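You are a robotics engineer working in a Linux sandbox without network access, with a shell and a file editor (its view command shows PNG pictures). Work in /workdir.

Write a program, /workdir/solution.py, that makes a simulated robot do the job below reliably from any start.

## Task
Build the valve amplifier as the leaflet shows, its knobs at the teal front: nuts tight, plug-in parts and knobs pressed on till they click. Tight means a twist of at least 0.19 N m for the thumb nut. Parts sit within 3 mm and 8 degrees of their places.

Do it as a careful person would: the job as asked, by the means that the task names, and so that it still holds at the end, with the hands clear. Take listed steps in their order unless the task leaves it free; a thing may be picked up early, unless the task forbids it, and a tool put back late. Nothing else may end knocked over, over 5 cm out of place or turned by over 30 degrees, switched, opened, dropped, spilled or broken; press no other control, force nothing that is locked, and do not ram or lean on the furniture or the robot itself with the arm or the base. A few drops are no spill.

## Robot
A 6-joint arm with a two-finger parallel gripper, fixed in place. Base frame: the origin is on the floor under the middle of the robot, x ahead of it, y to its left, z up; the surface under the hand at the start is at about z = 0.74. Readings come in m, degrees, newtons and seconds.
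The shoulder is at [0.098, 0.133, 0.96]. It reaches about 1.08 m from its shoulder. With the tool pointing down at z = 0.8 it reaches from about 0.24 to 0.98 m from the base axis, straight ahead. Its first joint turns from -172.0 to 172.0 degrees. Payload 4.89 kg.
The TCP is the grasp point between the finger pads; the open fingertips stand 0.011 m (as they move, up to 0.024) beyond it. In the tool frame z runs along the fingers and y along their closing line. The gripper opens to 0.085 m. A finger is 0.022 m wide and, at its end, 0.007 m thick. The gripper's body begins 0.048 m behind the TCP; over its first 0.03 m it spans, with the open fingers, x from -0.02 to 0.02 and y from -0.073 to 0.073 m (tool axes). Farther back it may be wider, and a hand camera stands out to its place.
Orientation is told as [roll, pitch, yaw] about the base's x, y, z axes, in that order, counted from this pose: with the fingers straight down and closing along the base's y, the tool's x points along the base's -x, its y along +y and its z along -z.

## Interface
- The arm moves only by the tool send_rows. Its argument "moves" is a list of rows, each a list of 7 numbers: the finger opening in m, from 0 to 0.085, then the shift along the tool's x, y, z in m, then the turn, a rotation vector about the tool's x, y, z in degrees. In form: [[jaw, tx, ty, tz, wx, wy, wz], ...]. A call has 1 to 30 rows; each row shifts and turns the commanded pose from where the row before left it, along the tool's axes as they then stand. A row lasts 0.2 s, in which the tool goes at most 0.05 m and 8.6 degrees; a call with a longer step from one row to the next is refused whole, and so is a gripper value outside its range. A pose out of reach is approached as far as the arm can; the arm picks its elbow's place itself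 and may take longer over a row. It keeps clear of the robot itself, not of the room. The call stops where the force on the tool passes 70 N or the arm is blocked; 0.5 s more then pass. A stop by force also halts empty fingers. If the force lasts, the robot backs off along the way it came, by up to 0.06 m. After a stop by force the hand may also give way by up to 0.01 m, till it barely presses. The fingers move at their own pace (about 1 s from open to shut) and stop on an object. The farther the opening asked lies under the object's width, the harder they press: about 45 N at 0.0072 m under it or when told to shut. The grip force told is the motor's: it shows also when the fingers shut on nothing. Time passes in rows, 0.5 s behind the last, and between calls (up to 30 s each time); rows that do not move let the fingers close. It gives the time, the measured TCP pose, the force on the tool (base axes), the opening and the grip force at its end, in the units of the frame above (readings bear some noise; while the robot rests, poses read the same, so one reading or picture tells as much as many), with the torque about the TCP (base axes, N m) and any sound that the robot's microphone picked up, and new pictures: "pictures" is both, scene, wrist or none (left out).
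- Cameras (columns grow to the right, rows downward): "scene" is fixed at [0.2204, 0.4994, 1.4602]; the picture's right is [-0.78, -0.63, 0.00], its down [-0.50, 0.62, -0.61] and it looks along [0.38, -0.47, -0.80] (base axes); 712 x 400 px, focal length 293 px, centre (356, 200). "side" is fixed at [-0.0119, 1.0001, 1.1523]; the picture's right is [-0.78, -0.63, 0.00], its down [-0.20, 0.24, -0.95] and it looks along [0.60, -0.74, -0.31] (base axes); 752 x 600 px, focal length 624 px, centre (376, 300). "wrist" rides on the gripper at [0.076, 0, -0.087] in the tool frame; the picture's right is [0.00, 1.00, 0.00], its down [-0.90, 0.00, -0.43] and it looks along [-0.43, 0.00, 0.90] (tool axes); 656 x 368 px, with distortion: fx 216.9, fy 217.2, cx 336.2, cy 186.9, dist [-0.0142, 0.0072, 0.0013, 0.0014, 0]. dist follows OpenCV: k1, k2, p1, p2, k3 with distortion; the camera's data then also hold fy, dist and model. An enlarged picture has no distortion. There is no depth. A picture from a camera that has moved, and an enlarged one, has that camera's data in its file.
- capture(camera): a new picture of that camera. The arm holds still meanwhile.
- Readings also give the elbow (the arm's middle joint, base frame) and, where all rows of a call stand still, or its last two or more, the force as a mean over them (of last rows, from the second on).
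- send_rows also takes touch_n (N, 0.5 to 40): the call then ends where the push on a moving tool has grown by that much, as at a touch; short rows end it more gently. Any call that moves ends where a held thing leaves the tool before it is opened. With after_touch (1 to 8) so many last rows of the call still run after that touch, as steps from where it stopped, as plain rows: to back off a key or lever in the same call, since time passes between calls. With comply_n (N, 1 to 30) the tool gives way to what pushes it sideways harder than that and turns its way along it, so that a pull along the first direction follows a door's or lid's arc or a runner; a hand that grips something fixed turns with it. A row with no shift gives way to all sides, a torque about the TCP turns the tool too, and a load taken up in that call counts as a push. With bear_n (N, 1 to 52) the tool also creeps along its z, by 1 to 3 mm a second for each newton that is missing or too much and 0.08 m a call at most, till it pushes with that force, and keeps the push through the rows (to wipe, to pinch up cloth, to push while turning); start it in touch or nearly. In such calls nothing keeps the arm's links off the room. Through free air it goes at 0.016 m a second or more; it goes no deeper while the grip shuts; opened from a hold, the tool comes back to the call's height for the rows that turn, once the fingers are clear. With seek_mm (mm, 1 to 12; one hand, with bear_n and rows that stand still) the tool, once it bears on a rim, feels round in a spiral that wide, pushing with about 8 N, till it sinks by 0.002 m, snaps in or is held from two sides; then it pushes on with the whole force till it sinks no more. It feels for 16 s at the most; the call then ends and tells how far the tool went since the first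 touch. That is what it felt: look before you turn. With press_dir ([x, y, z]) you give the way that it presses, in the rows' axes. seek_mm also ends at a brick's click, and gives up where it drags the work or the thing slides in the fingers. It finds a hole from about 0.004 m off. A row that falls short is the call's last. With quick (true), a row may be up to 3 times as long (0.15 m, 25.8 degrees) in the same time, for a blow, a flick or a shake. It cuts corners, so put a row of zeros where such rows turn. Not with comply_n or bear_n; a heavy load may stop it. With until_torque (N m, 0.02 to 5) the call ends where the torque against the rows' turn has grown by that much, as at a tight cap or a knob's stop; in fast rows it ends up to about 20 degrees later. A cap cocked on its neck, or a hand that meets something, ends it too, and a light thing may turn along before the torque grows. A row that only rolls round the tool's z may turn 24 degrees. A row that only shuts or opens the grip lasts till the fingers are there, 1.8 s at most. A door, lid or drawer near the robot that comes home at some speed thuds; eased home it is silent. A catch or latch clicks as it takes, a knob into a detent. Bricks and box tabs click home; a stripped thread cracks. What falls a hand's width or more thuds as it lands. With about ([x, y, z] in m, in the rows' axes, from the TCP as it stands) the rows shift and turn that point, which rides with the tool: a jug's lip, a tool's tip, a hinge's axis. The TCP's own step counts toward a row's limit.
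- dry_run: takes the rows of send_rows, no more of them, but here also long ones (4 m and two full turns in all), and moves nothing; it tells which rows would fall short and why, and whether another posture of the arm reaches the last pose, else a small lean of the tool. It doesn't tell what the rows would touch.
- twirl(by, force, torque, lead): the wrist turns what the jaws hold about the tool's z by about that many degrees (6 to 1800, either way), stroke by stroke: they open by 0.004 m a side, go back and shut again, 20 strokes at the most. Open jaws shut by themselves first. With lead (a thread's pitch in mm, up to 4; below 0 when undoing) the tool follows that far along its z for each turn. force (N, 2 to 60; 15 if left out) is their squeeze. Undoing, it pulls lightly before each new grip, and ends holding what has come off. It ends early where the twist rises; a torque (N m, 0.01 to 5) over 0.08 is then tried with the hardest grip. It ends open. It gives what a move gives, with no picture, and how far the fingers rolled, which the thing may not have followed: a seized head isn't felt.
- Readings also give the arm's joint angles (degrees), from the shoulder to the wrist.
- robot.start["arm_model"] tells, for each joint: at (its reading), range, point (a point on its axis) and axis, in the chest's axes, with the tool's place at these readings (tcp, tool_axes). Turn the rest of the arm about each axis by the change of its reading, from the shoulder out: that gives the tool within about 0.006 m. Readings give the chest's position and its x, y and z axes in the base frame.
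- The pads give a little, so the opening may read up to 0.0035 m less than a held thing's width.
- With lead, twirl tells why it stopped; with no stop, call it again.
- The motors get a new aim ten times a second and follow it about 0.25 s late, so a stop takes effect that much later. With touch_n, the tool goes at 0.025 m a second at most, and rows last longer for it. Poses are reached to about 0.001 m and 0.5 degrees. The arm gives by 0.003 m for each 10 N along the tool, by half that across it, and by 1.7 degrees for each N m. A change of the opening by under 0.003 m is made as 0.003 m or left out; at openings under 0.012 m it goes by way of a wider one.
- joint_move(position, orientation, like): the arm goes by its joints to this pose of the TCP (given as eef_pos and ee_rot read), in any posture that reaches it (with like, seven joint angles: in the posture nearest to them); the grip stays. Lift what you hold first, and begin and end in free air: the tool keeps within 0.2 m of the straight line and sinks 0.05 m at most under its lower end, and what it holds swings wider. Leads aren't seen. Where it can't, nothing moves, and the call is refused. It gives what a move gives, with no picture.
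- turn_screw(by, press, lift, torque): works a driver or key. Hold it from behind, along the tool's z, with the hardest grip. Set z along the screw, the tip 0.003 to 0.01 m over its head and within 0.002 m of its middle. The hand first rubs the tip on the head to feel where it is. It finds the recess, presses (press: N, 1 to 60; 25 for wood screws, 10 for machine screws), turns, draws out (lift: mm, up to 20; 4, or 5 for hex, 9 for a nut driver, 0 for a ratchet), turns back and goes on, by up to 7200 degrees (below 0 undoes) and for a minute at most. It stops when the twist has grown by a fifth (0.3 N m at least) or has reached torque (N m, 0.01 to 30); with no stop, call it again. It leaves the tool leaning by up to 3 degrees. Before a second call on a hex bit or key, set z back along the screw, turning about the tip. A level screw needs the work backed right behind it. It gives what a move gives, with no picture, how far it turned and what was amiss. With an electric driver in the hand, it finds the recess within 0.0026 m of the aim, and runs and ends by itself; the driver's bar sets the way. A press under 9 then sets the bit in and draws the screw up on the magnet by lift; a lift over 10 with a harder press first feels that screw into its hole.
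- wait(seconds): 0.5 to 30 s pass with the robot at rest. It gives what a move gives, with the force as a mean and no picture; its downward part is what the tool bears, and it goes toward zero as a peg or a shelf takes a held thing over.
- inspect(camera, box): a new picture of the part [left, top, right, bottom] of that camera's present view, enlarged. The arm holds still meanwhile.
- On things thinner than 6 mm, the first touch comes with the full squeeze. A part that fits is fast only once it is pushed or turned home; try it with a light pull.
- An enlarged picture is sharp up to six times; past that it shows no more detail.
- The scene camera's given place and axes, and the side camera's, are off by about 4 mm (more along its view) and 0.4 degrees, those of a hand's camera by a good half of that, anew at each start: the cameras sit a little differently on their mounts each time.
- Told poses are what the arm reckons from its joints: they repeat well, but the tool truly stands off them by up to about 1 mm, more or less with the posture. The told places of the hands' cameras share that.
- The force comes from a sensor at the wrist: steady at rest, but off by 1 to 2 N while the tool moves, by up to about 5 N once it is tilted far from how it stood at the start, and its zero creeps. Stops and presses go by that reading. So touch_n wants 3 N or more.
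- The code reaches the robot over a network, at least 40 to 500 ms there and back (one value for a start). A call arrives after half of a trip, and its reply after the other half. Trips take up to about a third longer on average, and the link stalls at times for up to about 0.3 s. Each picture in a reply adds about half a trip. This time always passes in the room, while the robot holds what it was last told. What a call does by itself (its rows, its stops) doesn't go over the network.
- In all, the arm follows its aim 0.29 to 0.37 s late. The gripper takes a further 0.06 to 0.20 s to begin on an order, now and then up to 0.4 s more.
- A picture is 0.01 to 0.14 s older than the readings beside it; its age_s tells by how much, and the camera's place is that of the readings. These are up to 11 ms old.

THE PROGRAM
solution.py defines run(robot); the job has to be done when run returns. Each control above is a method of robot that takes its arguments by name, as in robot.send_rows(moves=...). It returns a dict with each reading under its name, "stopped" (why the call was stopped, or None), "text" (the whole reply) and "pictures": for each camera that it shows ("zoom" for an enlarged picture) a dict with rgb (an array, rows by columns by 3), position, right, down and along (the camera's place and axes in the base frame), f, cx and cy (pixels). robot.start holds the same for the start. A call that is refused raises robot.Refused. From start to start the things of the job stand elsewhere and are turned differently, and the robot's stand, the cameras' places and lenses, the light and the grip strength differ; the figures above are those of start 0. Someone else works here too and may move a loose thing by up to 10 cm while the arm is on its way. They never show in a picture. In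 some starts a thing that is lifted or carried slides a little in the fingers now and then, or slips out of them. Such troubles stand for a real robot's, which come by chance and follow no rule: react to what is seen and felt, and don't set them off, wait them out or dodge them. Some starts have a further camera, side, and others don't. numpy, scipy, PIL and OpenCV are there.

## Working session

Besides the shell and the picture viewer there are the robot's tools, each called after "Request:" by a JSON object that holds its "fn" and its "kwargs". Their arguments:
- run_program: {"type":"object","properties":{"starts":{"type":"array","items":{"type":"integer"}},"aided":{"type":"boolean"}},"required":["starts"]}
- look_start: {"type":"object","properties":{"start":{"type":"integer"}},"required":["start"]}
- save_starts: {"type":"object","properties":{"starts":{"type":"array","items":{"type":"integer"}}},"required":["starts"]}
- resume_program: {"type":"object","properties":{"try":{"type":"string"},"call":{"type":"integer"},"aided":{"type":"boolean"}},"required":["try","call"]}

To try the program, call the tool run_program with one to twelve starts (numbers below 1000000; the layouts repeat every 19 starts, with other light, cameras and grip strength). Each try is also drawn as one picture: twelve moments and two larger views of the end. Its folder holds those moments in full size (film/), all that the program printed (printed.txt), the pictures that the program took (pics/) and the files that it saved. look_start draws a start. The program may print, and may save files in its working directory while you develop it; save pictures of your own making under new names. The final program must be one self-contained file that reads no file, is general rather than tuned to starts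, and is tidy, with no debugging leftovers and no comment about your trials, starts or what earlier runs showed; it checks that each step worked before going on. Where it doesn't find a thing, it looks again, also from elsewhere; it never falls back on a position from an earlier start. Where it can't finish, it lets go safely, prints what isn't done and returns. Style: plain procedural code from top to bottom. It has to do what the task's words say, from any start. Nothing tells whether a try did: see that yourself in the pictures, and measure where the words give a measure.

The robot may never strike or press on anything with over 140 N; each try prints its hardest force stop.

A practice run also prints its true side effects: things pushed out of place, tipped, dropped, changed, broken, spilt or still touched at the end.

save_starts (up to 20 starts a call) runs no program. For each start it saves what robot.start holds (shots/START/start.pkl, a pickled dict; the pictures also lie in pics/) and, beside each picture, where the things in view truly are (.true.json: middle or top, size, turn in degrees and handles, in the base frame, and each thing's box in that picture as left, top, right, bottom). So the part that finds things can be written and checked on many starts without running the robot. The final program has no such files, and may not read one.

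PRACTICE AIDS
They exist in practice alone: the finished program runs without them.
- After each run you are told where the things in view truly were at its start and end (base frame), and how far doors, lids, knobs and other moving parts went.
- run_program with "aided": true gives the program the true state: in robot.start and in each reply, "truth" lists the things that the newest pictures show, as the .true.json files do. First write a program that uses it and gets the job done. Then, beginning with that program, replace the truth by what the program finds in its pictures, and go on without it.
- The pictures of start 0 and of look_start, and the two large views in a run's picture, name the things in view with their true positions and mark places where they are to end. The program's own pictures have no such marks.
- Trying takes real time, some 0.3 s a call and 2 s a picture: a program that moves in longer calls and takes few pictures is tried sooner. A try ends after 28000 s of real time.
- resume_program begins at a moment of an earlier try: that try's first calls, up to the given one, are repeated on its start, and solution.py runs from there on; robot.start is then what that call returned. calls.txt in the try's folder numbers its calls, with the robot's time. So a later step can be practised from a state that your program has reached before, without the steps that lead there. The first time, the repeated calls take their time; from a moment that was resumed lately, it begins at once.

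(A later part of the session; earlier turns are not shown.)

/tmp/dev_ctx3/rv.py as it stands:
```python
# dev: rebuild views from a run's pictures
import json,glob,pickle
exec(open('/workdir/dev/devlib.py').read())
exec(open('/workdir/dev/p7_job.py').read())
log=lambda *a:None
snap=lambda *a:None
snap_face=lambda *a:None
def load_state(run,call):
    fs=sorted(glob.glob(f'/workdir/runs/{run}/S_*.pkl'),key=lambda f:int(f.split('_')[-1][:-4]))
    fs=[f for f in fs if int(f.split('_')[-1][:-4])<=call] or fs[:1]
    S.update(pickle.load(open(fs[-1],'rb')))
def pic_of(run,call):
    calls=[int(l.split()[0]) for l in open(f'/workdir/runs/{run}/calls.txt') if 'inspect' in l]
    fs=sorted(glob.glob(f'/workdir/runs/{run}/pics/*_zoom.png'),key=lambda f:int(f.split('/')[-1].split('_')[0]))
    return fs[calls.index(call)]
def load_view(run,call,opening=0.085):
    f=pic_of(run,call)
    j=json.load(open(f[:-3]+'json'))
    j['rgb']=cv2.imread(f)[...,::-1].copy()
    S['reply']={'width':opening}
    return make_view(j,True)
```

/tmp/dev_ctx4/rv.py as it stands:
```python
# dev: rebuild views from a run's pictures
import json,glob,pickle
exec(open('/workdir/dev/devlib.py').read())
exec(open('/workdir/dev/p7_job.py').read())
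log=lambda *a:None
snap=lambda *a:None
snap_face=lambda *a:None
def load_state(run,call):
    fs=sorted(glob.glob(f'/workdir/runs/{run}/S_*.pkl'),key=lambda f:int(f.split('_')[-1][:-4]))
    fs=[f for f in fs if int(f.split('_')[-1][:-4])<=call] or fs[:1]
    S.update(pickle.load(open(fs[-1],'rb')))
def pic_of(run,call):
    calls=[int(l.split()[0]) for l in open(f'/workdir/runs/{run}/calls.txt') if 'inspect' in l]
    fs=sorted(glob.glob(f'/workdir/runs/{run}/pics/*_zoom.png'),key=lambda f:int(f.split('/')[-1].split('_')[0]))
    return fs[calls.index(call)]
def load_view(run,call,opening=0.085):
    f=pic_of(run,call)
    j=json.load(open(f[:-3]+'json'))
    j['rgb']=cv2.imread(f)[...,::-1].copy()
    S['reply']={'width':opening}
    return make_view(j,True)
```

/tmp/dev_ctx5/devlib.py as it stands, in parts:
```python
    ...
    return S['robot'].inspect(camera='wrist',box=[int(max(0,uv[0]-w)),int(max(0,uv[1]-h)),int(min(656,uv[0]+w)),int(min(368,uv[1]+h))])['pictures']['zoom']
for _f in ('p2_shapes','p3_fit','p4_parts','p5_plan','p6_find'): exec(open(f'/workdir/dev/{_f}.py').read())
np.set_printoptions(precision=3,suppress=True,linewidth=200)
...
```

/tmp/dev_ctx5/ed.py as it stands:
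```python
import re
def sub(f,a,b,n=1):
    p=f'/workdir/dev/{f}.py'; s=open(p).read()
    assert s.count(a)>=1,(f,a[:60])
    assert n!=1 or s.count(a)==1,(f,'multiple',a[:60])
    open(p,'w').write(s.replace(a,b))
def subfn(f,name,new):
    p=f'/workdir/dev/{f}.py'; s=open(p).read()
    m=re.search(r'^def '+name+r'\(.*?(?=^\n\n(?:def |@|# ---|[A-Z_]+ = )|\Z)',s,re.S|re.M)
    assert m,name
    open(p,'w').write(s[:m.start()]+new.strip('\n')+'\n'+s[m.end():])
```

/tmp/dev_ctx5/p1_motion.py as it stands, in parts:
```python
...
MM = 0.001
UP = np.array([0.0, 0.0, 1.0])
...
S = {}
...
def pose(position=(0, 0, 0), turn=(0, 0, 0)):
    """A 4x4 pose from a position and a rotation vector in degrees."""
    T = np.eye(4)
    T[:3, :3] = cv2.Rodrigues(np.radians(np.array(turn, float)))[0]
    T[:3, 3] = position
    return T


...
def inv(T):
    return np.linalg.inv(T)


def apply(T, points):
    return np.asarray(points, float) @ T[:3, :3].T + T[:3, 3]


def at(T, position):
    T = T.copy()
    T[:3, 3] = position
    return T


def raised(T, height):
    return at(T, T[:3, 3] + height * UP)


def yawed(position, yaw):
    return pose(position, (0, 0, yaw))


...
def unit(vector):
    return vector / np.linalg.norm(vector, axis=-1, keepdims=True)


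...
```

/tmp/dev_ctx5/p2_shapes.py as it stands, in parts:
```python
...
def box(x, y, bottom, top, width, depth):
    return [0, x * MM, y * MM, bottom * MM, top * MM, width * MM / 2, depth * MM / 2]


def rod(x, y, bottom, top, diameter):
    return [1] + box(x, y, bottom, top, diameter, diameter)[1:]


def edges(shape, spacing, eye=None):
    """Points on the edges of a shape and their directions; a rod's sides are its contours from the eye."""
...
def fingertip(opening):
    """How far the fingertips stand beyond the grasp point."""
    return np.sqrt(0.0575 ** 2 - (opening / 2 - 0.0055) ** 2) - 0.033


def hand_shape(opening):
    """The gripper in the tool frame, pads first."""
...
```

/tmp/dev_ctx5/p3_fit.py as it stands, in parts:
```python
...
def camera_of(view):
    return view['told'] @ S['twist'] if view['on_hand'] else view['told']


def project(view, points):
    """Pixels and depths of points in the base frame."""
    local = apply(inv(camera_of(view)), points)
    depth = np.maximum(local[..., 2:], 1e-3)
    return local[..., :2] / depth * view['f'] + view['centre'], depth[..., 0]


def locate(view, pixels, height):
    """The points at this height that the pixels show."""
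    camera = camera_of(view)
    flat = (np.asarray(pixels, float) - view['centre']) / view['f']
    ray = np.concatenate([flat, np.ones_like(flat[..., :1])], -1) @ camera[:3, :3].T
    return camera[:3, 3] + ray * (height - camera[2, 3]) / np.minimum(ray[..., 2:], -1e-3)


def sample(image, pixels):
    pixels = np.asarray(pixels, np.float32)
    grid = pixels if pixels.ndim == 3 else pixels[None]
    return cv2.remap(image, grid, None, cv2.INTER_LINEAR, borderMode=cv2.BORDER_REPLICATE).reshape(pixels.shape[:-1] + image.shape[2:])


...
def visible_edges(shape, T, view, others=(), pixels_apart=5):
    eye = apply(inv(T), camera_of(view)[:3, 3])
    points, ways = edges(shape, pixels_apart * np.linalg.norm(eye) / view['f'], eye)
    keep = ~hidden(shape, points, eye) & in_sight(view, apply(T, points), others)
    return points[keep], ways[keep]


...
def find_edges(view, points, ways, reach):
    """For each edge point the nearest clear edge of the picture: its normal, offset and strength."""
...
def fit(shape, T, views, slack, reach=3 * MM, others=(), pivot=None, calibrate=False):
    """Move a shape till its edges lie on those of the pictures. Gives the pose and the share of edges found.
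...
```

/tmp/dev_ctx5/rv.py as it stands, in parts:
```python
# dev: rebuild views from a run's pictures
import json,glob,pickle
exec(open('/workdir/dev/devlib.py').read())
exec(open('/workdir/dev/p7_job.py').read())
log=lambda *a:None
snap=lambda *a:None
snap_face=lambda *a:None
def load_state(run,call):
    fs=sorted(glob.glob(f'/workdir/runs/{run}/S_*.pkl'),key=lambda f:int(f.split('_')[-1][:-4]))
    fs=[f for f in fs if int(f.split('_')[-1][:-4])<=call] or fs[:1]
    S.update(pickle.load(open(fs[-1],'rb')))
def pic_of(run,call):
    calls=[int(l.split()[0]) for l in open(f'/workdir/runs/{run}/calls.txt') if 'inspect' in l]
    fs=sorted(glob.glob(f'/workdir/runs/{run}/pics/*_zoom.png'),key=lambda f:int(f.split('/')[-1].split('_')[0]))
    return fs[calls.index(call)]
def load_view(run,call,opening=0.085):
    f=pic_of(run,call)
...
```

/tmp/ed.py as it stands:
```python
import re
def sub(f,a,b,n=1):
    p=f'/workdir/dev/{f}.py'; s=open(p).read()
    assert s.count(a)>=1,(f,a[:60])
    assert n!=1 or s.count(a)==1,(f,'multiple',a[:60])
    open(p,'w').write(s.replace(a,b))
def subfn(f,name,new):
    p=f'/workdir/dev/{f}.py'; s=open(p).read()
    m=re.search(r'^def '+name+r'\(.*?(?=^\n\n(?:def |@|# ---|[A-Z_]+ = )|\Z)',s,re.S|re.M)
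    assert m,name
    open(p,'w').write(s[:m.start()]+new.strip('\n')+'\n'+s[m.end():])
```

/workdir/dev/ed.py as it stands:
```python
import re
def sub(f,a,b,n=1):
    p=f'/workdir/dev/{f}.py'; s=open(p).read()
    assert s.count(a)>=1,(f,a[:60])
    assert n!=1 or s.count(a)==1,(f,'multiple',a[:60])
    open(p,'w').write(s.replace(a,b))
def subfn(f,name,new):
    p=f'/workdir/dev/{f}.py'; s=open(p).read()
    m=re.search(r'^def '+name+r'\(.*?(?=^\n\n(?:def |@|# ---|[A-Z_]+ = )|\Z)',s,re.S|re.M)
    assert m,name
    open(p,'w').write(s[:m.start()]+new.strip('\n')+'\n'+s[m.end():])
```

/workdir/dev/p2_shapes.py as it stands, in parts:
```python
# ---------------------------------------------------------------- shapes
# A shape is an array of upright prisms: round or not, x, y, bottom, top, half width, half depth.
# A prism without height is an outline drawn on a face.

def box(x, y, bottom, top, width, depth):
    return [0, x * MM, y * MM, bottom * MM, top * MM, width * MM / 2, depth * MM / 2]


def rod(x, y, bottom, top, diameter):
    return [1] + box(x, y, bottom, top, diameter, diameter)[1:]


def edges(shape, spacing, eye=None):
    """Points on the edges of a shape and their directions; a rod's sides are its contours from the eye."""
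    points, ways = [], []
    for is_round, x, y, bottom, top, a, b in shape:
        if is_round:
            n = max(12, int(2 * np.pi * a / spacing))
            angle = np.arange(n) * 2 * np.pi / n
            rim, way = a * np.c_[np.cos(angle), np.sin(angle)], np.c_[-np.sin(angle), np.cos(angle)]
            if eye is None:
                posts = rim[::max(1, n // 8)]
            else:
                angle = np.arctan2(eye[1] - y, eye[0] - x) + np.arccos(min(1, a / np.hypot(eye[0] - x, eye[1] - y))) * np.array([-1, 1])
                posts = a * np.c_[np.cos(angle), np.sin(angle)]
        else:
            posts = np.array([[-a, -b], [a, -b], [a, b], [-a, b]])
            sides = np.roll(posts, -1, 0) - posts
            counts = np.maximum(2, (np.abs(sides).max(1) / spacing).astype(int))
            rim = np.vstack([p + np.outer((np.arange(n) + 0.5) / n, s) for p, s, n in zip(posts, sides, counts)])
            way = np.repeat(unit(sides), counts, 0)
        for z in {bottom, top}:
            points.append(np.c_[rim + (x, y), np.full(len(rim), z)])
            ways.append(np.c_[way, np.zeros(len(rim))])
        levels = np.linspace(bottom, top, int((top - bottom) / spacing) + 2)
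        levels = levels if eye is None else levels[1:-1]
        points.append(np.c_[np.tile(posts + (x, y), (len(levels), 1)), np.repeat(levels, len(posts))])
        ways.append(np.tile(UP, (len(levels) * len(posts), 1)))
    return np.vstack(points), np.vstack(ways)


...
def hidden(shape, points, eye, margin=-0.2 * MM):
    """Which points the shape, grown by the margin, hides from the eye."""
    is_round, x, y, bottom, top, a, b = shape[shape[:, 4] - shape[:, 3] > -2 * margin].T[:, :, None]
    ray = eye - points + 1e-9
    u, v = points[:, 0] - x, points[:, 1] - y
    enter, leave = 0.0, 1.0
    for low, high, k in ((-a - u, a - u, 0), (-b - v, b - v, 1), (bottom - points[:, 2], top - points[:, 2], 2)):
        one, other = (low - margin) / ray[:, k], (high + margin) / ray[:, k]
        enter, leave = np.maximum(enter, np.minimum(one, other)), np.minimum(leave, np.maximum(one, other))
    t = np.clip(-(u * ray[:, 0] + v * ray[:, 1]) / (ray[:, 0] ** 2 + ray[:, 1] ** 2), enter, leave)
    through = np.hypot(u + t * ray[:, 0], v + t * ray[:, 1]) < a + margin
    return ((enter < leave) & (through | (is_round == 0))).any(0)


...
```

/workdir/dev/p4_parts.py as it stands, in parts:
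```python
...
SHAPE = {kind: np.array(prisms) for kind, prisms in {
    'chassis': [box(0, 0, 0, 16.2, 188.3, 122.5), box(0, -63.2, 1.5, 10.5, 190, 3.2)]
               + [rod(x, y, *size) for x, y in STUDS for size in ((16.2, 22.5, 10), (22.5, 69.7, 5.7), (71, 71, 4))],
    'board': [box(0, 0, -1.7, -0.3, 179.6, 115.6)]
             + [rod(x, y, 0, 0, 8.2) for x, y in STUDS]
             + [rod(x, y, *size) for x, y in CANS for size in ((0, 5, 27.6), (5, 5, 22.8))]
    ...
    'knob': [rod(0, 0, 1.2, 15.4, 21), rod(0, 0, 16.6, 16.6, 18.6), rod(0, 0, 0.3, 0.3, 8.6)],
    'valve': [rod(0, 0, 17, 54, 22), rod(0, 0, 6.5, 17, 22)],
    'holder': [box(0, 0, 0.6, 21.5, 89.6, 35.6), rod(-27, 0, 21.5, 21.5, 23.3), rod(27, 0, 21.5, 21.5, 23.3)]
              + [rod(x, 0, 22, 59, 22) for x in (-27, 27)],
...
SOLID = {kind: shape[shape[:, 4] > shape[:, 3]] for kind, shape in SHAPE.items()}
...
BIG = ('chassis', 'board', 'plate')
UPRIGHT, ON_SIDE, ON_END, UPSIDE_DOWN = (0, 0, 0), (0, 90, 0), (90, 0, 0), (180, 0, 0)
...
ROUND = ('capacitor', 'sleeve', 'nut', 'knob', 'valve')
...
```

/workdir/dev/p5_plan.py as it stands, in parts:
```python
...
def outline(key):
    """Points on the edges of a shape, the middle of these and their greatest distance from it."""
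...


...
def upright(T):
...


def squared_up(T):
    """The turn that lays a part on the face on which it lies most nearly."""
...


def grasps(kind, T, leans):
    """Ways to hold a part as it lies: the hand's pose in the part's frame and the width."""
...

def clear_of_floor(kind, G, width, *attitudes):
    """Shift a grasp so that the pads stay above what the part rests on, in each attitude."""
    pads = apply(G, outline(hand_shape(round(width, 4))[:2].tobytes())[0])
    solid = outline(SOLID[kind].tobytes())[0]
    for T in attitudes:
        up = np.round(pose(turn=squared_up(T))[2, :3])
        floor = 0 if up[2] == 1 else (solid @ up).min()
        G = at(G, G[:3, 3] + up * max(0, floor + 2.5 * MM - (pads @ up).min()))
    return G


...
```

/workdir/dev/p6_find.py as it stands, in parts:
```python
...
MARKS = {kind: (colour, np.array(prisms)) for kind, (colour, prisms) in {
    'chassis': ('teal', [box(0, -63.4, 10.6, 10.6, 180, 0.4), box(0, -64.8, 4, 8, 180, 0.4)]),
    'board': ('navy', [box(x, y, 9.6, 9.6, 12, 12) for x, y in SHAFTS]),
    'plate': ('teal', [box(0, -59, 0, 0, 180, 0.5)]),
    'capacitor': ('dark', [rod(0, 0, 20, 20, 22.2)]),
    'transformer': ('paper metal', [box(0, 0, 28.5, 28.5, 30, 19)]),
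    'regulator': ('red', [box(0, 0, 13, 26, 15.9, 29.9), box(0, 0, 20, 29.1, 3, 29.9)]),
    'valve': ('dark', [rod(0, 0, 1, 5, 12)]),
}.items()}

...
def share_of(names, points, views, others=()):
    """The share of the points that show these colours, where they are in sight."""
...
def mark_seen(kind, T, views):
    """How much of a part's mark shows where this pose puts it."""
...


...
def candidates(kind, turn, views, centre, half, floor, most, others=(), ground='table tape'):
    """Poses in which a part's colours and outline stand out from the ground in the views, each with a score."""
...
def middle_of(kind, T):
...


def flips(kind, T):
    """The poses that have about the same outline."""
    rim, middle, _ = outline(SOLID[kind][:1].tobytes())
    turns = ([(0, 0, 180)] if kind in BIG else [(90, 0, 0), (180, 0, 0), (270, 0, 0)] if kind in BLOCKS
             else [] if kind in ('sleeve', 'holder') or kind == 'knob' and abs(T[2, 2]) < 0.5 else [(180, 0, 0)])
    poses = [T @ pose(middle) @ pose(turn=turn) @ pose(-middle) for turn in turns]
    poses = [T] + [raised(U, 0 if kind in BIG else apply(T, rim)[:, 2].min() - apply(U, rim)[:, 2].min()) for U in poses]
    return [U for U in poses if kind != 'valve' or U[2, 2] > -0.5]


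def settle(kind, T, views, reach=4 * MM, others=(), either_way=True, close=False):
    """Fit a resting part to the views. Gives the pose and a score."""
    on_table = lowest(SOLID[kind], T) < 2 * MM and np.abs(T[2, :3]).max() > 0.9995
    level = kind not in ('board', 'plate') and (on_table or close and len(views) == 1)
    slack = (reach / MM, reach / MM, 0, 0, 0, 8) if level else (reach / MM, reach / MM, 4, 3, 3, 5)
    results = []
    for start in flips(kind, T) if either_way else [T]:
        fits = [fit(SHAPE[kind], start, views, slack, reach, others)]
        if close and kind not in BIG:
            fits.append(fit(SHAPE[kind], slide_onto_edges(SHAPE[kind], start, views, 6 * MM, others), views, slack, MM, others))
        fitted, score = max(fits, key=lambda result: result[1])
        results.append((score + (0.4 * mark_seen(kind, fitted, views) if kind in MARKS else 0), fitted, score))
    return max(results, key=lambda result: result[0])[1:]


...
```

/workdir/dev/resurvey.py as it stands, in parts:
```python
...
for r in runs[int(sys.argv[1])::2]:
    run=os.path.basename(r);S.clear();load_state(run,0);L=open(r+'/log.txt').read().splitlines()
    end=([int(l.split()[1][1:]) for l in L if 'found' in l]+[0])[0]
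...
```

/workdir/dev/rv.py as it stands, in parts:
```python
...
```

View /tmp/m.png

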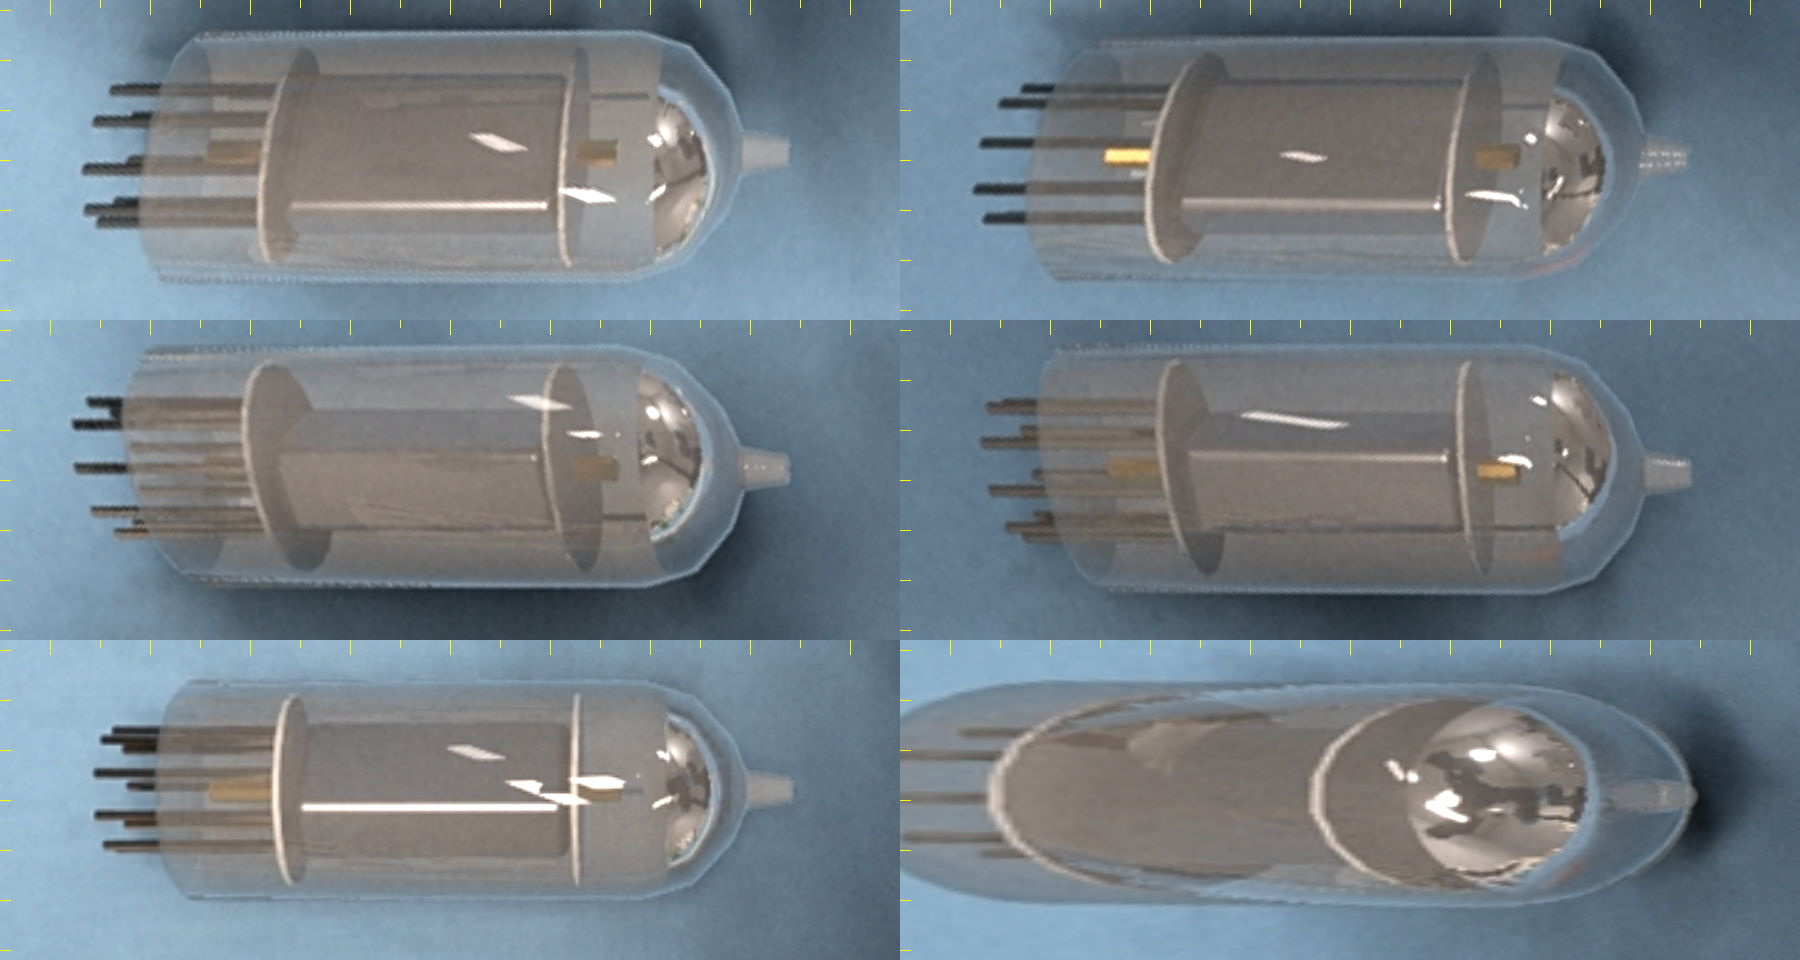

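```bash
cd /workdir; cp -r dev /tmp/dev_ctx6; cat dev/devlib.py | head -30; python3 - <<'E'
exec(open('/workdir/dev/ed.py').read())
sub('p2_shapes',"""# A shape is an array of upright prisms: round or not, x, y, bottom, top, half width, half depth.
# A prism without height is an outline drawn on a face.
""","""# A shape is an array of upright prisms: form, x, y, bottom, top, half width, half depth.
# A prism without height is an outline drawn on a face. A bulb is a glass tube with a dome, and hides nothing.

BOX, ROD, BULB = range(3)

""")
sub('p2_shapes',"    return [0, x * MM,","    return [BOX, x * MM,")
sub('p2_shapes',"""def rod(x, y, bottom, top, diameter):
    return [1] + box(x, y, bottom, top, diameter, diameter)[1:]
""","""def rod(x, y, bottom, top, diameter, form=ROD):
    return [form] + box(x, y, bottom, top, diameter, diameter)[1:]
""")
sub('p2_shapes',"""    for is_round, x, y, bottom, top, a, b in shape:
        if is_round:
""","""    for form, x, y, bottom, top, a, b in shape:
        if form != BOX:
""")
sub('p2_shapes',"""        for z in {bottom, top}:
""","""        if form == BULB and eye is not None:
            sight = unit(eye - (x, y, top))
            across = unit(np.cross(sight, UP) + 1e-9)
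            plane = np.array([across, np.cross(sight, across)])
            dome = rim @ plane + sight * a * a / np.linalg.norm(eye - (x, y, top))
            points.append(dome[dome[:, 2] > 0] + (x, y, top))
            ways.append((way @ plane)[dome[:, 2] > 0])
        for z in {bottom} if form == BULB else {bottom, top}:
""")
sub('p2_shapes',"""    is_round, x, y, bottom, top, a, b = shape[shape[:, 4] - shape[:, 3] > -2 * margin].T[:, :, None]
""","""    is_round, x, y, bottom, top, a, b = shape[(shape[:, 4] - shape[:, 3] > -2 * margin) & (shape[:, 0] != BULB)].T[:, :, None]
""")
sub('p4_parts',"""    'valve': [rod(0, 0, 17, 54, 22), rod(0, 0, 6.5, 17, 22)],
""","""    'valve': [rod(0, 0, 8, 53, 21.9, BULB), rod(0, 0, 17.7, 18.3, 19), rod(0, 0, 46.3, 46.9, 19), rod(0, 0, 55.5, 55.5, 15.5),
              rod(0, 0, 64, 68.2, 3.1)],
""")
sub('p6_find',"""    poses = [T] + [raised(U, 0 if kind in BIG else apply(T, rim)[:, 2].min() - apply(U, rim)[:, 2].min()) for U in poses]
    return [U for U in poses if kind != 'valve' or U[2, 2] > -0.5]
""","""    return [T] + [raised(U, 0 if kind in BIG else apply(T, rim)[:, 2].min() - apply(U, rim)[:, 2].min()) for U in poses]
""")
E
cat > /tmp/v2.py <<'E'
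exec(open('/workdir/dev/rv.py').read())
import time
def tp(c,yaw,tilt):
    return pose(c)@yawed((0,0,0),yaw)@pose(turn=(0,tilt,0))@pose((0,0,-.034))
cases=[('032_start89',(867,869),tp((0.201,-0.638,0.751),111,90)),('032_start89',(782,784),tp((0.577,-0.39,0.751),168,90)),
('032_start89',(797,799),tp((0.5502,-0.3634,0.774),0,0)),('032_start89',(884,886),tp((0.1814,-0.5708,0.774),0,0)),
('032_start77',(847,849),tp((0.358,-0.758,0.774),0,0)),('032_start86',(658,660),tp((0.191,-0.778,0.779),0,0)),('032_start86',(662,),tp((0.191,-0.778,0.779),0,0)),
('032_start86',(680,682),tp((0.251,-0.797,0.78),-50,31))]
ims=[]
for run,calls,T in cases:
    load_state(run,calls[0]);V=[load_view(run,c) for c in calls]
    if calls[0]==782:
        T=max((settle('valve',T0,V,close=True) for _,T0 in candidates('valve',ON_SIDE,V,apply(camera_of(V[0]),(0,0,.2)),.15,S['table'],3)),key=lambda r:r[1])[0]
    oth=[(SOLID[t['kind']],t['T']) for t in S['things'] if t['kind'] in('holder','plate')]
    res=[]
    for F in flips('valve',T):
        t=time.time();U,s=fit(SHAPE['valve'],F,V,(4,4,4,8,8,8),4*MM,oth);t=time.time()-t
        res.append((s,mark_seen('valve',U,V),U))
    print(run,calls,[(round(float(s),2),round(float(m),2)) for s,m,_ in res],round(t,3))
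    U=max(res,key=lambda r:r[0])[2];print('   ',((middle_of('valve',U)-middle_of('valve',T))/MM).round(1),U[:3,2].round(2))
    v=V[-1];im=np.clip(v['rgb'][...,::-1]*1.2,0,255).astype(np.uint8).copy()
    p,w=visible_edges(SHAPE['valve'],U,v,oth);n,o,s=find_edges(v,apply(U,p),w@U[:3,:3].T,1.0)
    P=project(v,apply(U,p))[0]
    for (a,b),oo,ss in zip(P,o,s): cv2.circle(im,(int(a*16),int(b*16)),14,(0,255,255) if abs(oo)<1.3 and ss>.5 else (255,0,255),-1,cv2.LINE_AA,4)
    c=P.mean(0);ims.append(cv2.getRectSubPix(im,(400,400),tuple(map(float,c)))[::-1,::-1])
cv2.imwrite('/tmp/m.png',np.vstack([np.hstack(ims[:4]),np.hstack(ims[4:])]))
E
python3 /tmp/v2.py
```

```text
import pickle, time, os
exec(open('/workdir/dev/p1_motion.py').read())
def begin(robot):
    S['robot']=robot; learn_arm(robot.start); note(robot.start); S['jaw']=OPEN
def proj0(c,P):
    P=np.atleast_2d(P)-c['position']; z=P@c['along']
    return np.c_[c['cx']+c['f']*(P@c['right'])/z,c['cy']+c['f']*(P@c['down'])/z],z
def zoom0(P,hw):
    C=S['tool']@S['mount']; c=dict(S['robot'].start['pictures']['wrist'],position=C[:3,3],right=C[:3,0],down=C[:3,1],along=C[:3,2])
    (uv,),(d,)=proj0(c,P); w=max(55,hw*c['f']/d); h=w*368/656
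    return S['robot'].inspect(camera='wrist',box=[int(max(0,uv[0]-w)),int(max(0,uv[1]-h)),int(min(656,uv[0]+w)),int(min(368,uv[1]+h))])['pictures']['zoom']
for _f in ('p2_shapes','p3_fit','p4_parts','p5_plan','p6_find'): exec(open(f'/workdir/dev/{_f}.py').read())
np.set_printoptions(precision=3,suppress=True,linewidth=200)
def draw(view,items,k=2,others=(),gain=1.3):
    im=cv2.resize(np.clip(view['rgb'][...,::-1]*gain,0,255).astype(np.uint8),None,fx=k,fy=k,interpolation=cv2.INTER_CUBIC)
    for shape,T in items:
        p,w=visible_edges(shape,T,view,others)
        if len(p)==0: continue
        n,o,s=find_edges(view,apply(T,p),w@T[:3,:3].T,1.0)
        for (u,v),oo,ss in zip(project(view,apply(T,p))[0],o,s):
            cv2.circle(im,(int(((u+.5)*k-.5)*16),int(((v+.5)*k-.5)*16)),16,(0,255,255) if abs(oo)<1.3 and ss>.5 else (255,0,255),-1,cv2.LINE_AA,4)
    return im
def refine_prism(shape,i,T,views,free,reach=(4,3,2,1.5,1,1,1)):
    """dev: fit the free columns of prism i"""
    shape=shape.copy()
    for r in reach:
        A=[];b=[];W=[]
        for v in views:
            eye=apply(inv(T),camera_of(v)[:3,3])
            p,w=edges(shape[i:i+1],0.001,eye)
032_start89 (867, 869) [(0.68, 0.14), (0.59, 0.02)] 0.069
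    [1.  0.2 0.3] [-0.36  0.93 -0.  ]
032_start89 (782, 784) [(0.67, 0.49), (0.71, 0.29)] 0.064
    [ 3.1 -0.6  0.1] [ 0.98 -0.21 -0.  ]
032_start89 (797, 799) [(0.72, 0.0), (0.76, 0.09)] 0.065
    [0.3 0.1 0.6] [-0.03  0.   -1.  ]
032_start89 (884, 886) [(0.72, 0.0), (0.62, 0.0)] 0.131
    [ 0.7 -0.2  0.6] [-0.  0.  1.]
032_start77 (847, 849) [(0.7, 0.0), (0.63, 0.0)] 0.124
    [-0.4  0.4  1.5] [0.01 0.   1.  ]
032_start86 (658, 660) [(0.58, 0.0), (0.52, 0.0)] 0.125
    [-0.8 -0.   0.3] [-0.01 -0.    1.  ]
032_start86 (662,) [(0.67, 0.0), (0.66, 0.0)] 0.063
    [-0.1 -0.4  0.3] [-0.05  0.01  1.  ]
032_start86 (680, 682) [(0.68, 0.0), (0.67, 0.0)] 0.108
    [-1.3  0.5 -0.7] [ 0.3  -0.42  0.85]
```

View /tmp/m.png

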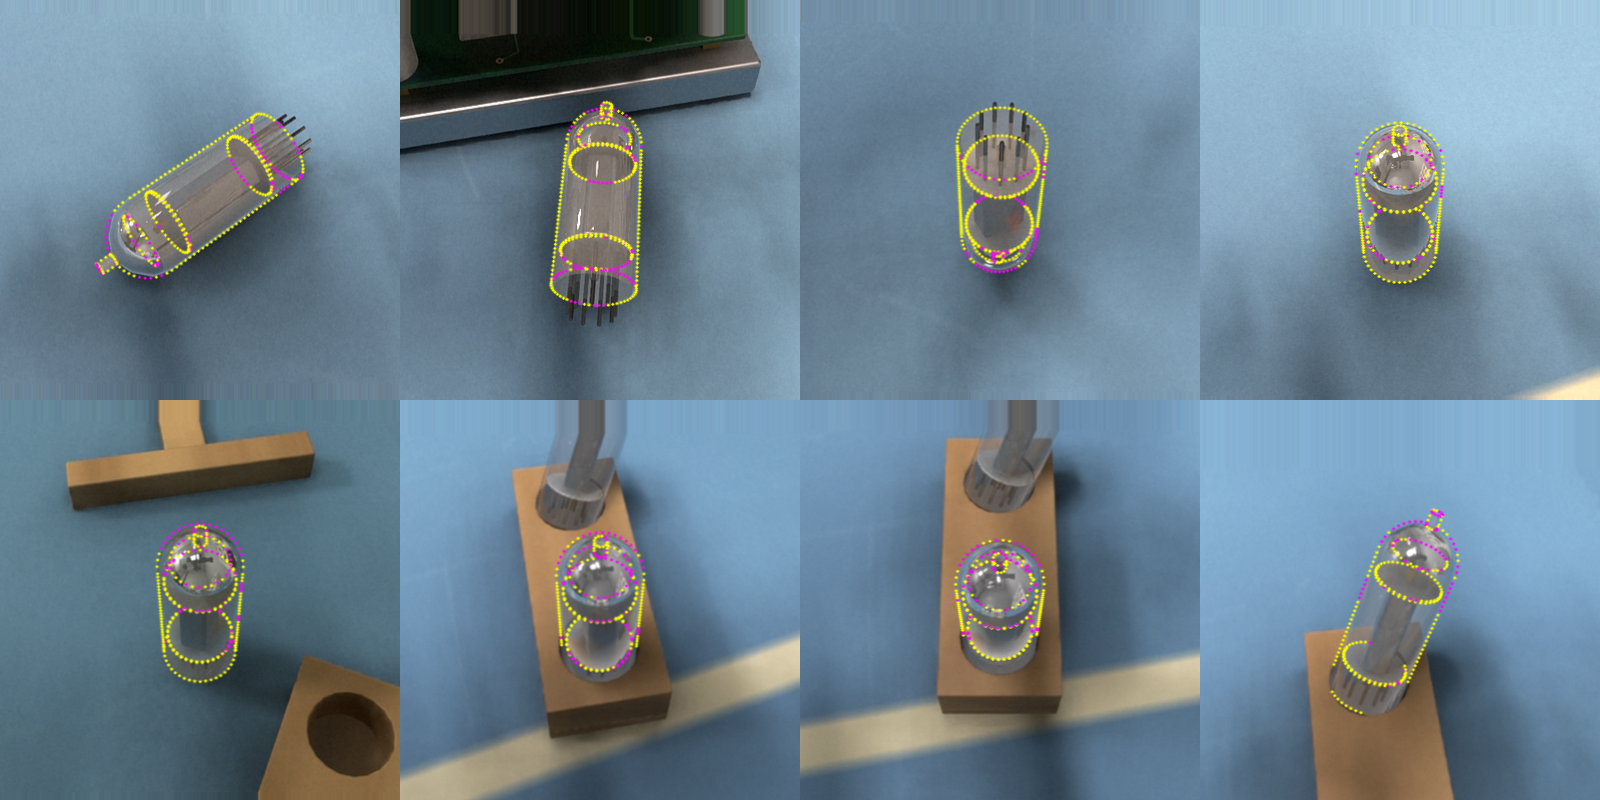

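```bash
cd /workdir; cat > /tmp/v3.py <<'E'
exec(open('/workdir/dev/rv.py').read())
import os,re
def pins(T,view,z0,z1):
    across=unit(np.cross(T[:3,2],camera_of(view)[:3,3]-T[:3,3]))
    grid=T[:3,3]+np.linspace(z0,z1,29)[:,None,None]*MM*T[:3,2]+np.linspace(-7,7,29)[:,None]*MM*across
    patch=np.log(sample(view['smooth'],project(view,grid)[0]).mean(2))
    return np.abs(np.diff(patch.mean(0))).mean()-np.abs(np.diff(patch.mean(1))).mean()
out=[]
for r in sorted(glob.glob('/workdir/runs/03[12]*')):
    run=os.path.basename(r);L=open(r+'/log.txt').read().splitlines()
    if not os.path.exists(r+'/calls.txt'): continue
    calls=[int(l.split()[0]) for l in open(r+'/calls.txt') if 'inspect' in l]
    for i,l in enumerate(L):
        if 'confirm valve' in l and float(l.split()[4])>0.45 and i+1<len(L) and 'plan' in L[i+1]:
            c=int(l.split()[1][1:]);k=calls.index(c)
            load_state(run,c);V=[load_view(run,x) for x in calls[k-1:k+1]]
            # triangulate picture centres
            A=0;b=0
            for v in V:
                C=camera_of(v);d=unit(locate(v,np.array(v['rgb'].shape[1::-1])/2,.74)-C[:3,3]);M=np.eye(3)-np.outer(d,d);A=A+M;b=b+M@C[:3,3]
            p=np.linalg.solve(A+1e-9*np.eye(3),b)
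            g=re.findall(r'\[([^\]]*)\]',l);dm=np.array(g[0].split(),float)*MM;ax=unit(np.array(g[1].split(),float))
            if not .74<p[2]<.86: continue
            w=np.cross(UP,ax);T=pose(p+dm,unit(w+1e-9)*np.degrees(np.arccos(ax[2])))@pose((0,0,-.034))
            oth=[(SOLID[t['kind']],t['T']) for t in S['things'] if t['kind'] in('holder','plate')]
            o=[]
            for F in flips('valve',T):
                U,s=max((fit(SHAPE['valve'],F@pose((0,0,z*MM)),V,(4,4,4,8,8,8),3*MM,oth) for z in (-4,0,4)),key=lambda r:r[1])
                o.append(f"s{s:.2f} p{1000*np.mean([pins(U,v,1,8) for v in V]):5.1f} {1000*np.mean([pins(U,v,2,14) for v in V]):5.1f}")
            print(run[-2:],c,ax.round(1),' | '.join(o))
E
python3 /tmp/v3.py
```

```text
Traceback (most recent call last):
  File "/tmp/v3.py", line 22, in <module>
    g=re.findall(r'\[([^\]]*)\]',l);dm=np.array(g[0].split(),float)*MM;ax=unit(np.array(g[1].split(),float))
                                                                                        ~^^^
IndexError: list index out of range
```

```bash
cd /workdir; sed -i "s/;ax=unit(np.array(g\[1\].split(),float))/;ax=unit(np.array(g[1].split(),float)) if len(g)>1 else None\n            if ax is None: continue/" /tmp/v3.py; python3 /tmp/v3.py
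```

```text
77 964 [-0.  0.  1.] s0.63 p  6.8   1.5 | s0.67 p 23.2  20.0
77 1203 [0.5 0.6 0.6] s0.36 p 19.0   9.5 | s0.41 p  0.9   1.0
86 660 [0. 0. 1.] s0.57 p 10.5   3.6 | s0.56 p 17.3  14.6
86 783 [ 0.3 -0.   0.9] s0.39 p 10.4   5.3 | s0.42 p  6.5   2.4
87 681 [-0.7 -0.7  0.1] s0.71 p 35.5  11.9 | s0.60 p 13.0   1.6
87 696 [-0. -0.  1.] s0.65 p  5.0   1.6 | s0.59 p 20.1  15.4
89 642 [-0.  0.  1.] s0.71 p  8.3   4.5 | s0.67 p 16.8  15.4
89 732 [0.2 0.1 1. ] s0.43 p  7.2   5.6 | s0.46 p  6.0   0.2
89 784 [-1.   0.2  0. ] s0.68 p -0.4  -7.7 | s0.71 p 75.2  54.7
89 799 [-0.  0.  1.] s0.72 p  9.8   4.1 | s0.77 p 66.9  65.7
89 869 [-0.4  0.9  0. ] s0.68 p 49.7  33.4 | s0.60 p  5.6   4.7
89 886 [-0. -0.  1.] s0.73 p  5.8   4.2 | s0.61 p 19.6  13.3
89 908 [-0.7  0.7 -0. ] s0.64 p 40.0  33.8 | s0.62 p  2.9   3.8
89 923 [-0. -0.  1.] s0.73 p  4.8   4.5 | s0.63 p 18.9   8.9
93 703 [-0.4 -0.9  0.2] s0.44 p 34.9  23.1 | s0.49 p  0.2  -4.0
93 780 [-0.2 -0.3  0.9] s0.39 p 14.2  11.9 | s0.42 p  8.0   7.0
93 875 [-0.1 -1.  -0. ] s0.60 p 44.7  26.5 | s0.61 p  2.1   1.8
93 892 [ 0. -0.  1.] s0.67 p  3.7   4.3 | s0.59 p 20.4  17.6
93 914 [0.6 0.8 0. ] s0.54 p 54.1  38.5 | s0.56 p  2.0   3.6
93 929 [-0. -0.  1.] s0.68 p  4.3   4.9 | s0.60 p 19.1   7.5
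```

```bash
cd /workdir
python3 - <<'E'
exec(open('/workdir/dev/ed.py').read())
# --- marks
sub('p6_find',"    'valve': ('dark', [rod(0, 0, 1, 5, 12)]),\n","")
subfn('p6_find','mark_seen','''
def stripes(T, view):
    """How strongly the place of a valve's pins is striped lengthwise."""
    across = unit(np.cross(T[:3, 2], camera_of(view)[:3, 3] - T[:3, 3]))
    grid = T[:3, 3] + np.linspace(MM, 8 * MM, 29)[:, None, None] * T[:3, 2] + np.linspace(-7 * MM, 7 * MM, 29)[:, None] * across
    patch = np.log(sample(view['smooth'], project(view, grid)[0]).mean(2))
    return np.abs(np.diff(patch.mean(0))).mean() - np.abs(np.diff(patch.mean(1))).mean()


def mark_seen(kind, T, views):
    """How much of a part's mark shows where this pose puts it. Pins that don't show are likeliest underneath."""
    if kind == 'valve':
        return np.clip(np.mean([stripes(T, view) for view in views]) / 0.015 - 1.5, 0, 1) + 0.3 * T[2, 2]
    if kind not in MARKS:
        return 0.0
    colour, prisms = MARKS[kind]
    core = SHAPE[kind] - np.array([0, 0, 0, -1, 1, 1, 1]) * 0.8 * MM
    return share_of(colour, apply(T, edges(prisms, MM)[0]), views, [(core, T)])
''')
sub('p6_find',"(score + (0.4 * mark_seen(kind, fitted, views) if kind in MARKS else 0), fitted, score)","(score + 0.4 * mark_seen(kind, fitted, views), fitted, score)")
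# --- grasps
subfn('p5_plan','clear_of_floor','''
def clear_of_floor(kind, G, width, T, goal):
    """Shift a grasp so that the pads stay above what the part rests on. At the goal, a nut may fall the last bit."""
    for attitude, margin in ((T, 2.2 * MM), (goal, -1.5 * MM if kind == 'nut' and not upright(goal) else 2.2 * MM)):
        up = np.round(pose(turn=squared_up(attitude))[2, :3])
        pads = apply(G, outline(hand_shape(round(width, 4))[:2].tobytes())[0])
        floor = (outline(SOLID[kind].tobytes())[0] @ up).min() if kind not in BIG else 0
        G = at(G, G[:3, 3] + up * max(0, floor + margin - (pads @ up).min()))
    return G


def bite(kind, G, width):
    """How far the pads reach past a small part's axis."""
    bottom, top = SHAPE[kind][0, 3:5] if kind in ROUND else SOLID[kind][0, 3:5] + (5 * MM, -5 * MM)
    x, _, z = apply(inv(G), np.linspace(bottom + MM, top - MM, 20)[:, None] * UP).T
    return np.minimum(11 * MM - np.abs(x), fingertip(width) - z).max()
''')
E
cat > /tmp/g1.py <<'E'
exec(open('/workdir/dev/rv.py').read())
S['cramped']=False
for kind in ('nut','knob','sleeve','capacitor','relay','regulator','valve'):
  for a,b in ((UPSIDE_DOWN,ON_SIDE),(ON_SIDE,UPRIGHT),(UPRIGHT,UPRIGHT),(UPSIDE_DOWN,UPSIDE_DOWN),(ON_SIDE,ON_SIDE)):
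    T,goal=pose(turn=a),pose(turn=b);o=set()
    for G,w in grasps(kind,T,(-55,-45,-35,35,45,55) if a!=b else (0,30,45)):
        G=clear_of_floor(kind,G,w,T,goal)
        if abs((goal @ G)[2, 1]) < 0.2 and (goal @ G)[2, 2] < -0.5: o.add((int(round(np.degrees(np.arccos(min(1,-(T@G)[2,2]))))),round(w*1000),round(float(bite(kind,G,w))*1000,1)))
    print(kind,a,b,sorted(o))
E
python3 /tmp/g1.py | cut -c1-190
```

```text
nut (180, 0, 0) (0, 90, 0) [(35, 24, 2.2), (45, 24, 2.4), (55, 24, 3.1)]
nut (0, 90, 0) (0, 0, 0) [(35, 24, 3.8), (45, 24, 3.4), (55, 24, 3.9)]
nut (0, 0, 0) (0, 0, 0) [(0, 24, 9.1), (30, 24, 6.0), (45, 24, 5.4)]
nut (180, 0, 0) (180, 0, 0) [(0, 24, 6.2), (30, 24, 2.4), (45, 24, 2.4)]
nut (0, 90, 0) (0, 90, 0) [(0, 14, 7.0), (0, 24, 7.0), (30, 14, 5.6), (30, 24, 6.4), (30, 24, 7.2), (45, 14, 5.1), (45, 24, 6.2), (45, 24, 7.0)]
knob (180, 0, 0) (0, 90, 0) [(35, 21, 4.3), (45, 21, 3.4), (55, 21, 3.4)]
knob (0, 90, 0) (0, 0, 0) [(35, 21, 3.5), (45, 21, 3.5), (55, 21, 4.4)]
knob (0, 0, 0) (0, 0, 0) [(0, 21, 10.4), (30, 21, 7.6), (45, 21, 6.6)]
knob (180, 0, 0) (180, 0, 0) [(0, 21, 11.0), (30, 21, 7.5), (45, 21, 6.6)]
knob (0, 90, 0) (0, 90, 0) [(0, 16, 7.0), (0, 21, 7.0), (30, 16, 4.2), (30, 21, 5.9), (30, 21, 6.0), (45, 16, 3.9), (45, 21, 5.8), (45, 21, 5.9)]
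sleeve (180, 0, 0) (0, 90, 0) [(35, 15, 3.4), (45, 15, 3.4), (55, 15, 3.7)]
sleeve (0, 90, 0) (0, 0, 0) [(35, 15, 3.6), (45, 15, 3.7), (55, 15, 3.4)]
sleeve (0, 0, 0) (0, 0, 0) [(0, 15, 11.0), (30, 15, 9.0), (45, 15, 8.7)]
sleeve (180, 0, 0) (180, 0, 0) [(0, 15, 11.0), (30, 15, 9.0), (45, 15, 8.6)]
sleeve (0, 90, 0) (0, 90, 0) [(0, 15, 5.3), (0, 34, 5.3), (30, 15, 3.6), (30, 15, 3.8), (30, 34, 1.6), (45, 15, 3.4), (45, 15, 3.7), (45, 34, 1.7)]
capacitor (180, 0, 0) (0, 90, 0) [(35, 22, 6.2), (45, 22, 6.1), (55, 22, 5.9)]
capacitor (0, 90, 0) (0, 0, 0) [(35, 22, 6.2), (45, 22, 6.0), (55, 22, 6.1)]
capacitor (0, 0, 0) (0, 0, 0) [(0, 22, 11.0), (30, 22, 9.3), (45, 22, 8.8)]
capacitor (180, 0, 0) (180, 0, 0) [(0, 22, 11.0), (30, 22, 9.2), (45, 22, 8.9)]
capacitor (0, 90, 0) (0, 90, 0) [(0, 22, 7.0), (0, 28, 7.0), (30, 22, 6.2), (30, 22, 6.4), (30, 28, 4.6), (45, 22, 5.8), (45, 22, 5.9), (45, 28, 4.2)]
relay (180, 0, 0) (0, 90, 0) [(35, 27, 5.5), (45, 27, 5.5), (55, 27, 5.4)]
relay (0, 90, 0) (0, 0, 0) [(35, 27, 5.4), (45, 27, 5.5), (55, 27, 5.5)]
relay (0, 0, 0) (0, 0, 0) [(0, 20, 7.0), (0, 27, 7.0), (30, 20, 7.0), (30, 27, 7.0), (45, 20, 7.0), (45, 27, 7.0)]
relay (180, 0, 0) (180, 0, 0) [(0, 20, 11.0), (0, 27, 11.0), (30, 20, 9.4), (30, 27, 9.4), (45, 20, 9.0), (45, 27, 9.0)]
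relay (0, 90, 0) (0, 90, 0) [(0, 26, 7.0), (0, 27, 7.0), (30, 26, 3.7), (30, 27, 5.6), (45, 26, 3.5), (45, 27, 5.3)]
regulator (180, 0, 0) (0, 90, 0) [(35, 28, 4.0), (45, 28, 4.0), (55, 28, 4.0)]
regulator (0, 90, 0) (0, 0, 0) [(35, 28, 4.0), (45, 28, 4.0), (55, 28, 4.0)]
regulator (0, 0, 0) (0, 0, 0) [(0, 16, 8.0), (0, 28, 8.0), (30, 16, 7.9), (30, 28, 7.9), (45, 16, 7.7), (45, 28, 7.7)]
regulator (180, 0, 0) (180, 0, 0) [(0, 16, 11.0), (0, 28, 11.0), (30, 16, 9.4), (30, 28, 9.4), (45, 16, 8.9), (45, 28, 8.9)]
regulator (0, 90, 0) (0, 90, 0) [(0, 28, 5.8), (0, 29, 5.8), (30, 28, 4.0), (30, 29, 2.0), (45, 28, 3.9), (45, 29, 2.1)]
valve (180, 0, 0) (0, 90, 0) [(35, 22, 6.2), (45, 22, 5.9), (55, 22, 5.7)]
valve (0, 90, 0) (0, 0, 0) [(35, 22, 5.6), (45, 22, 5.7), (55, 22, 6.3)]
valve (0, 0, 0) (0, 0, 0) [(0, 22, 11.0), (30, 22, 9.4), (45, 22, 8.9)]
valve (180, 0, 0) (180, 0, 0) [(0, 22, 11.0), (30, 22, 9.1), (45, 22, 8.7)]
valve (0, 90, 0) (0, 90, 0) [(0, 22, 7.0), (0, 68, 7.0), (30, 22, 5.8), (30, 68, 4.6), (45, 22, 5.7), (45, 22, 5.9), (45, 68, 4.2)]
```

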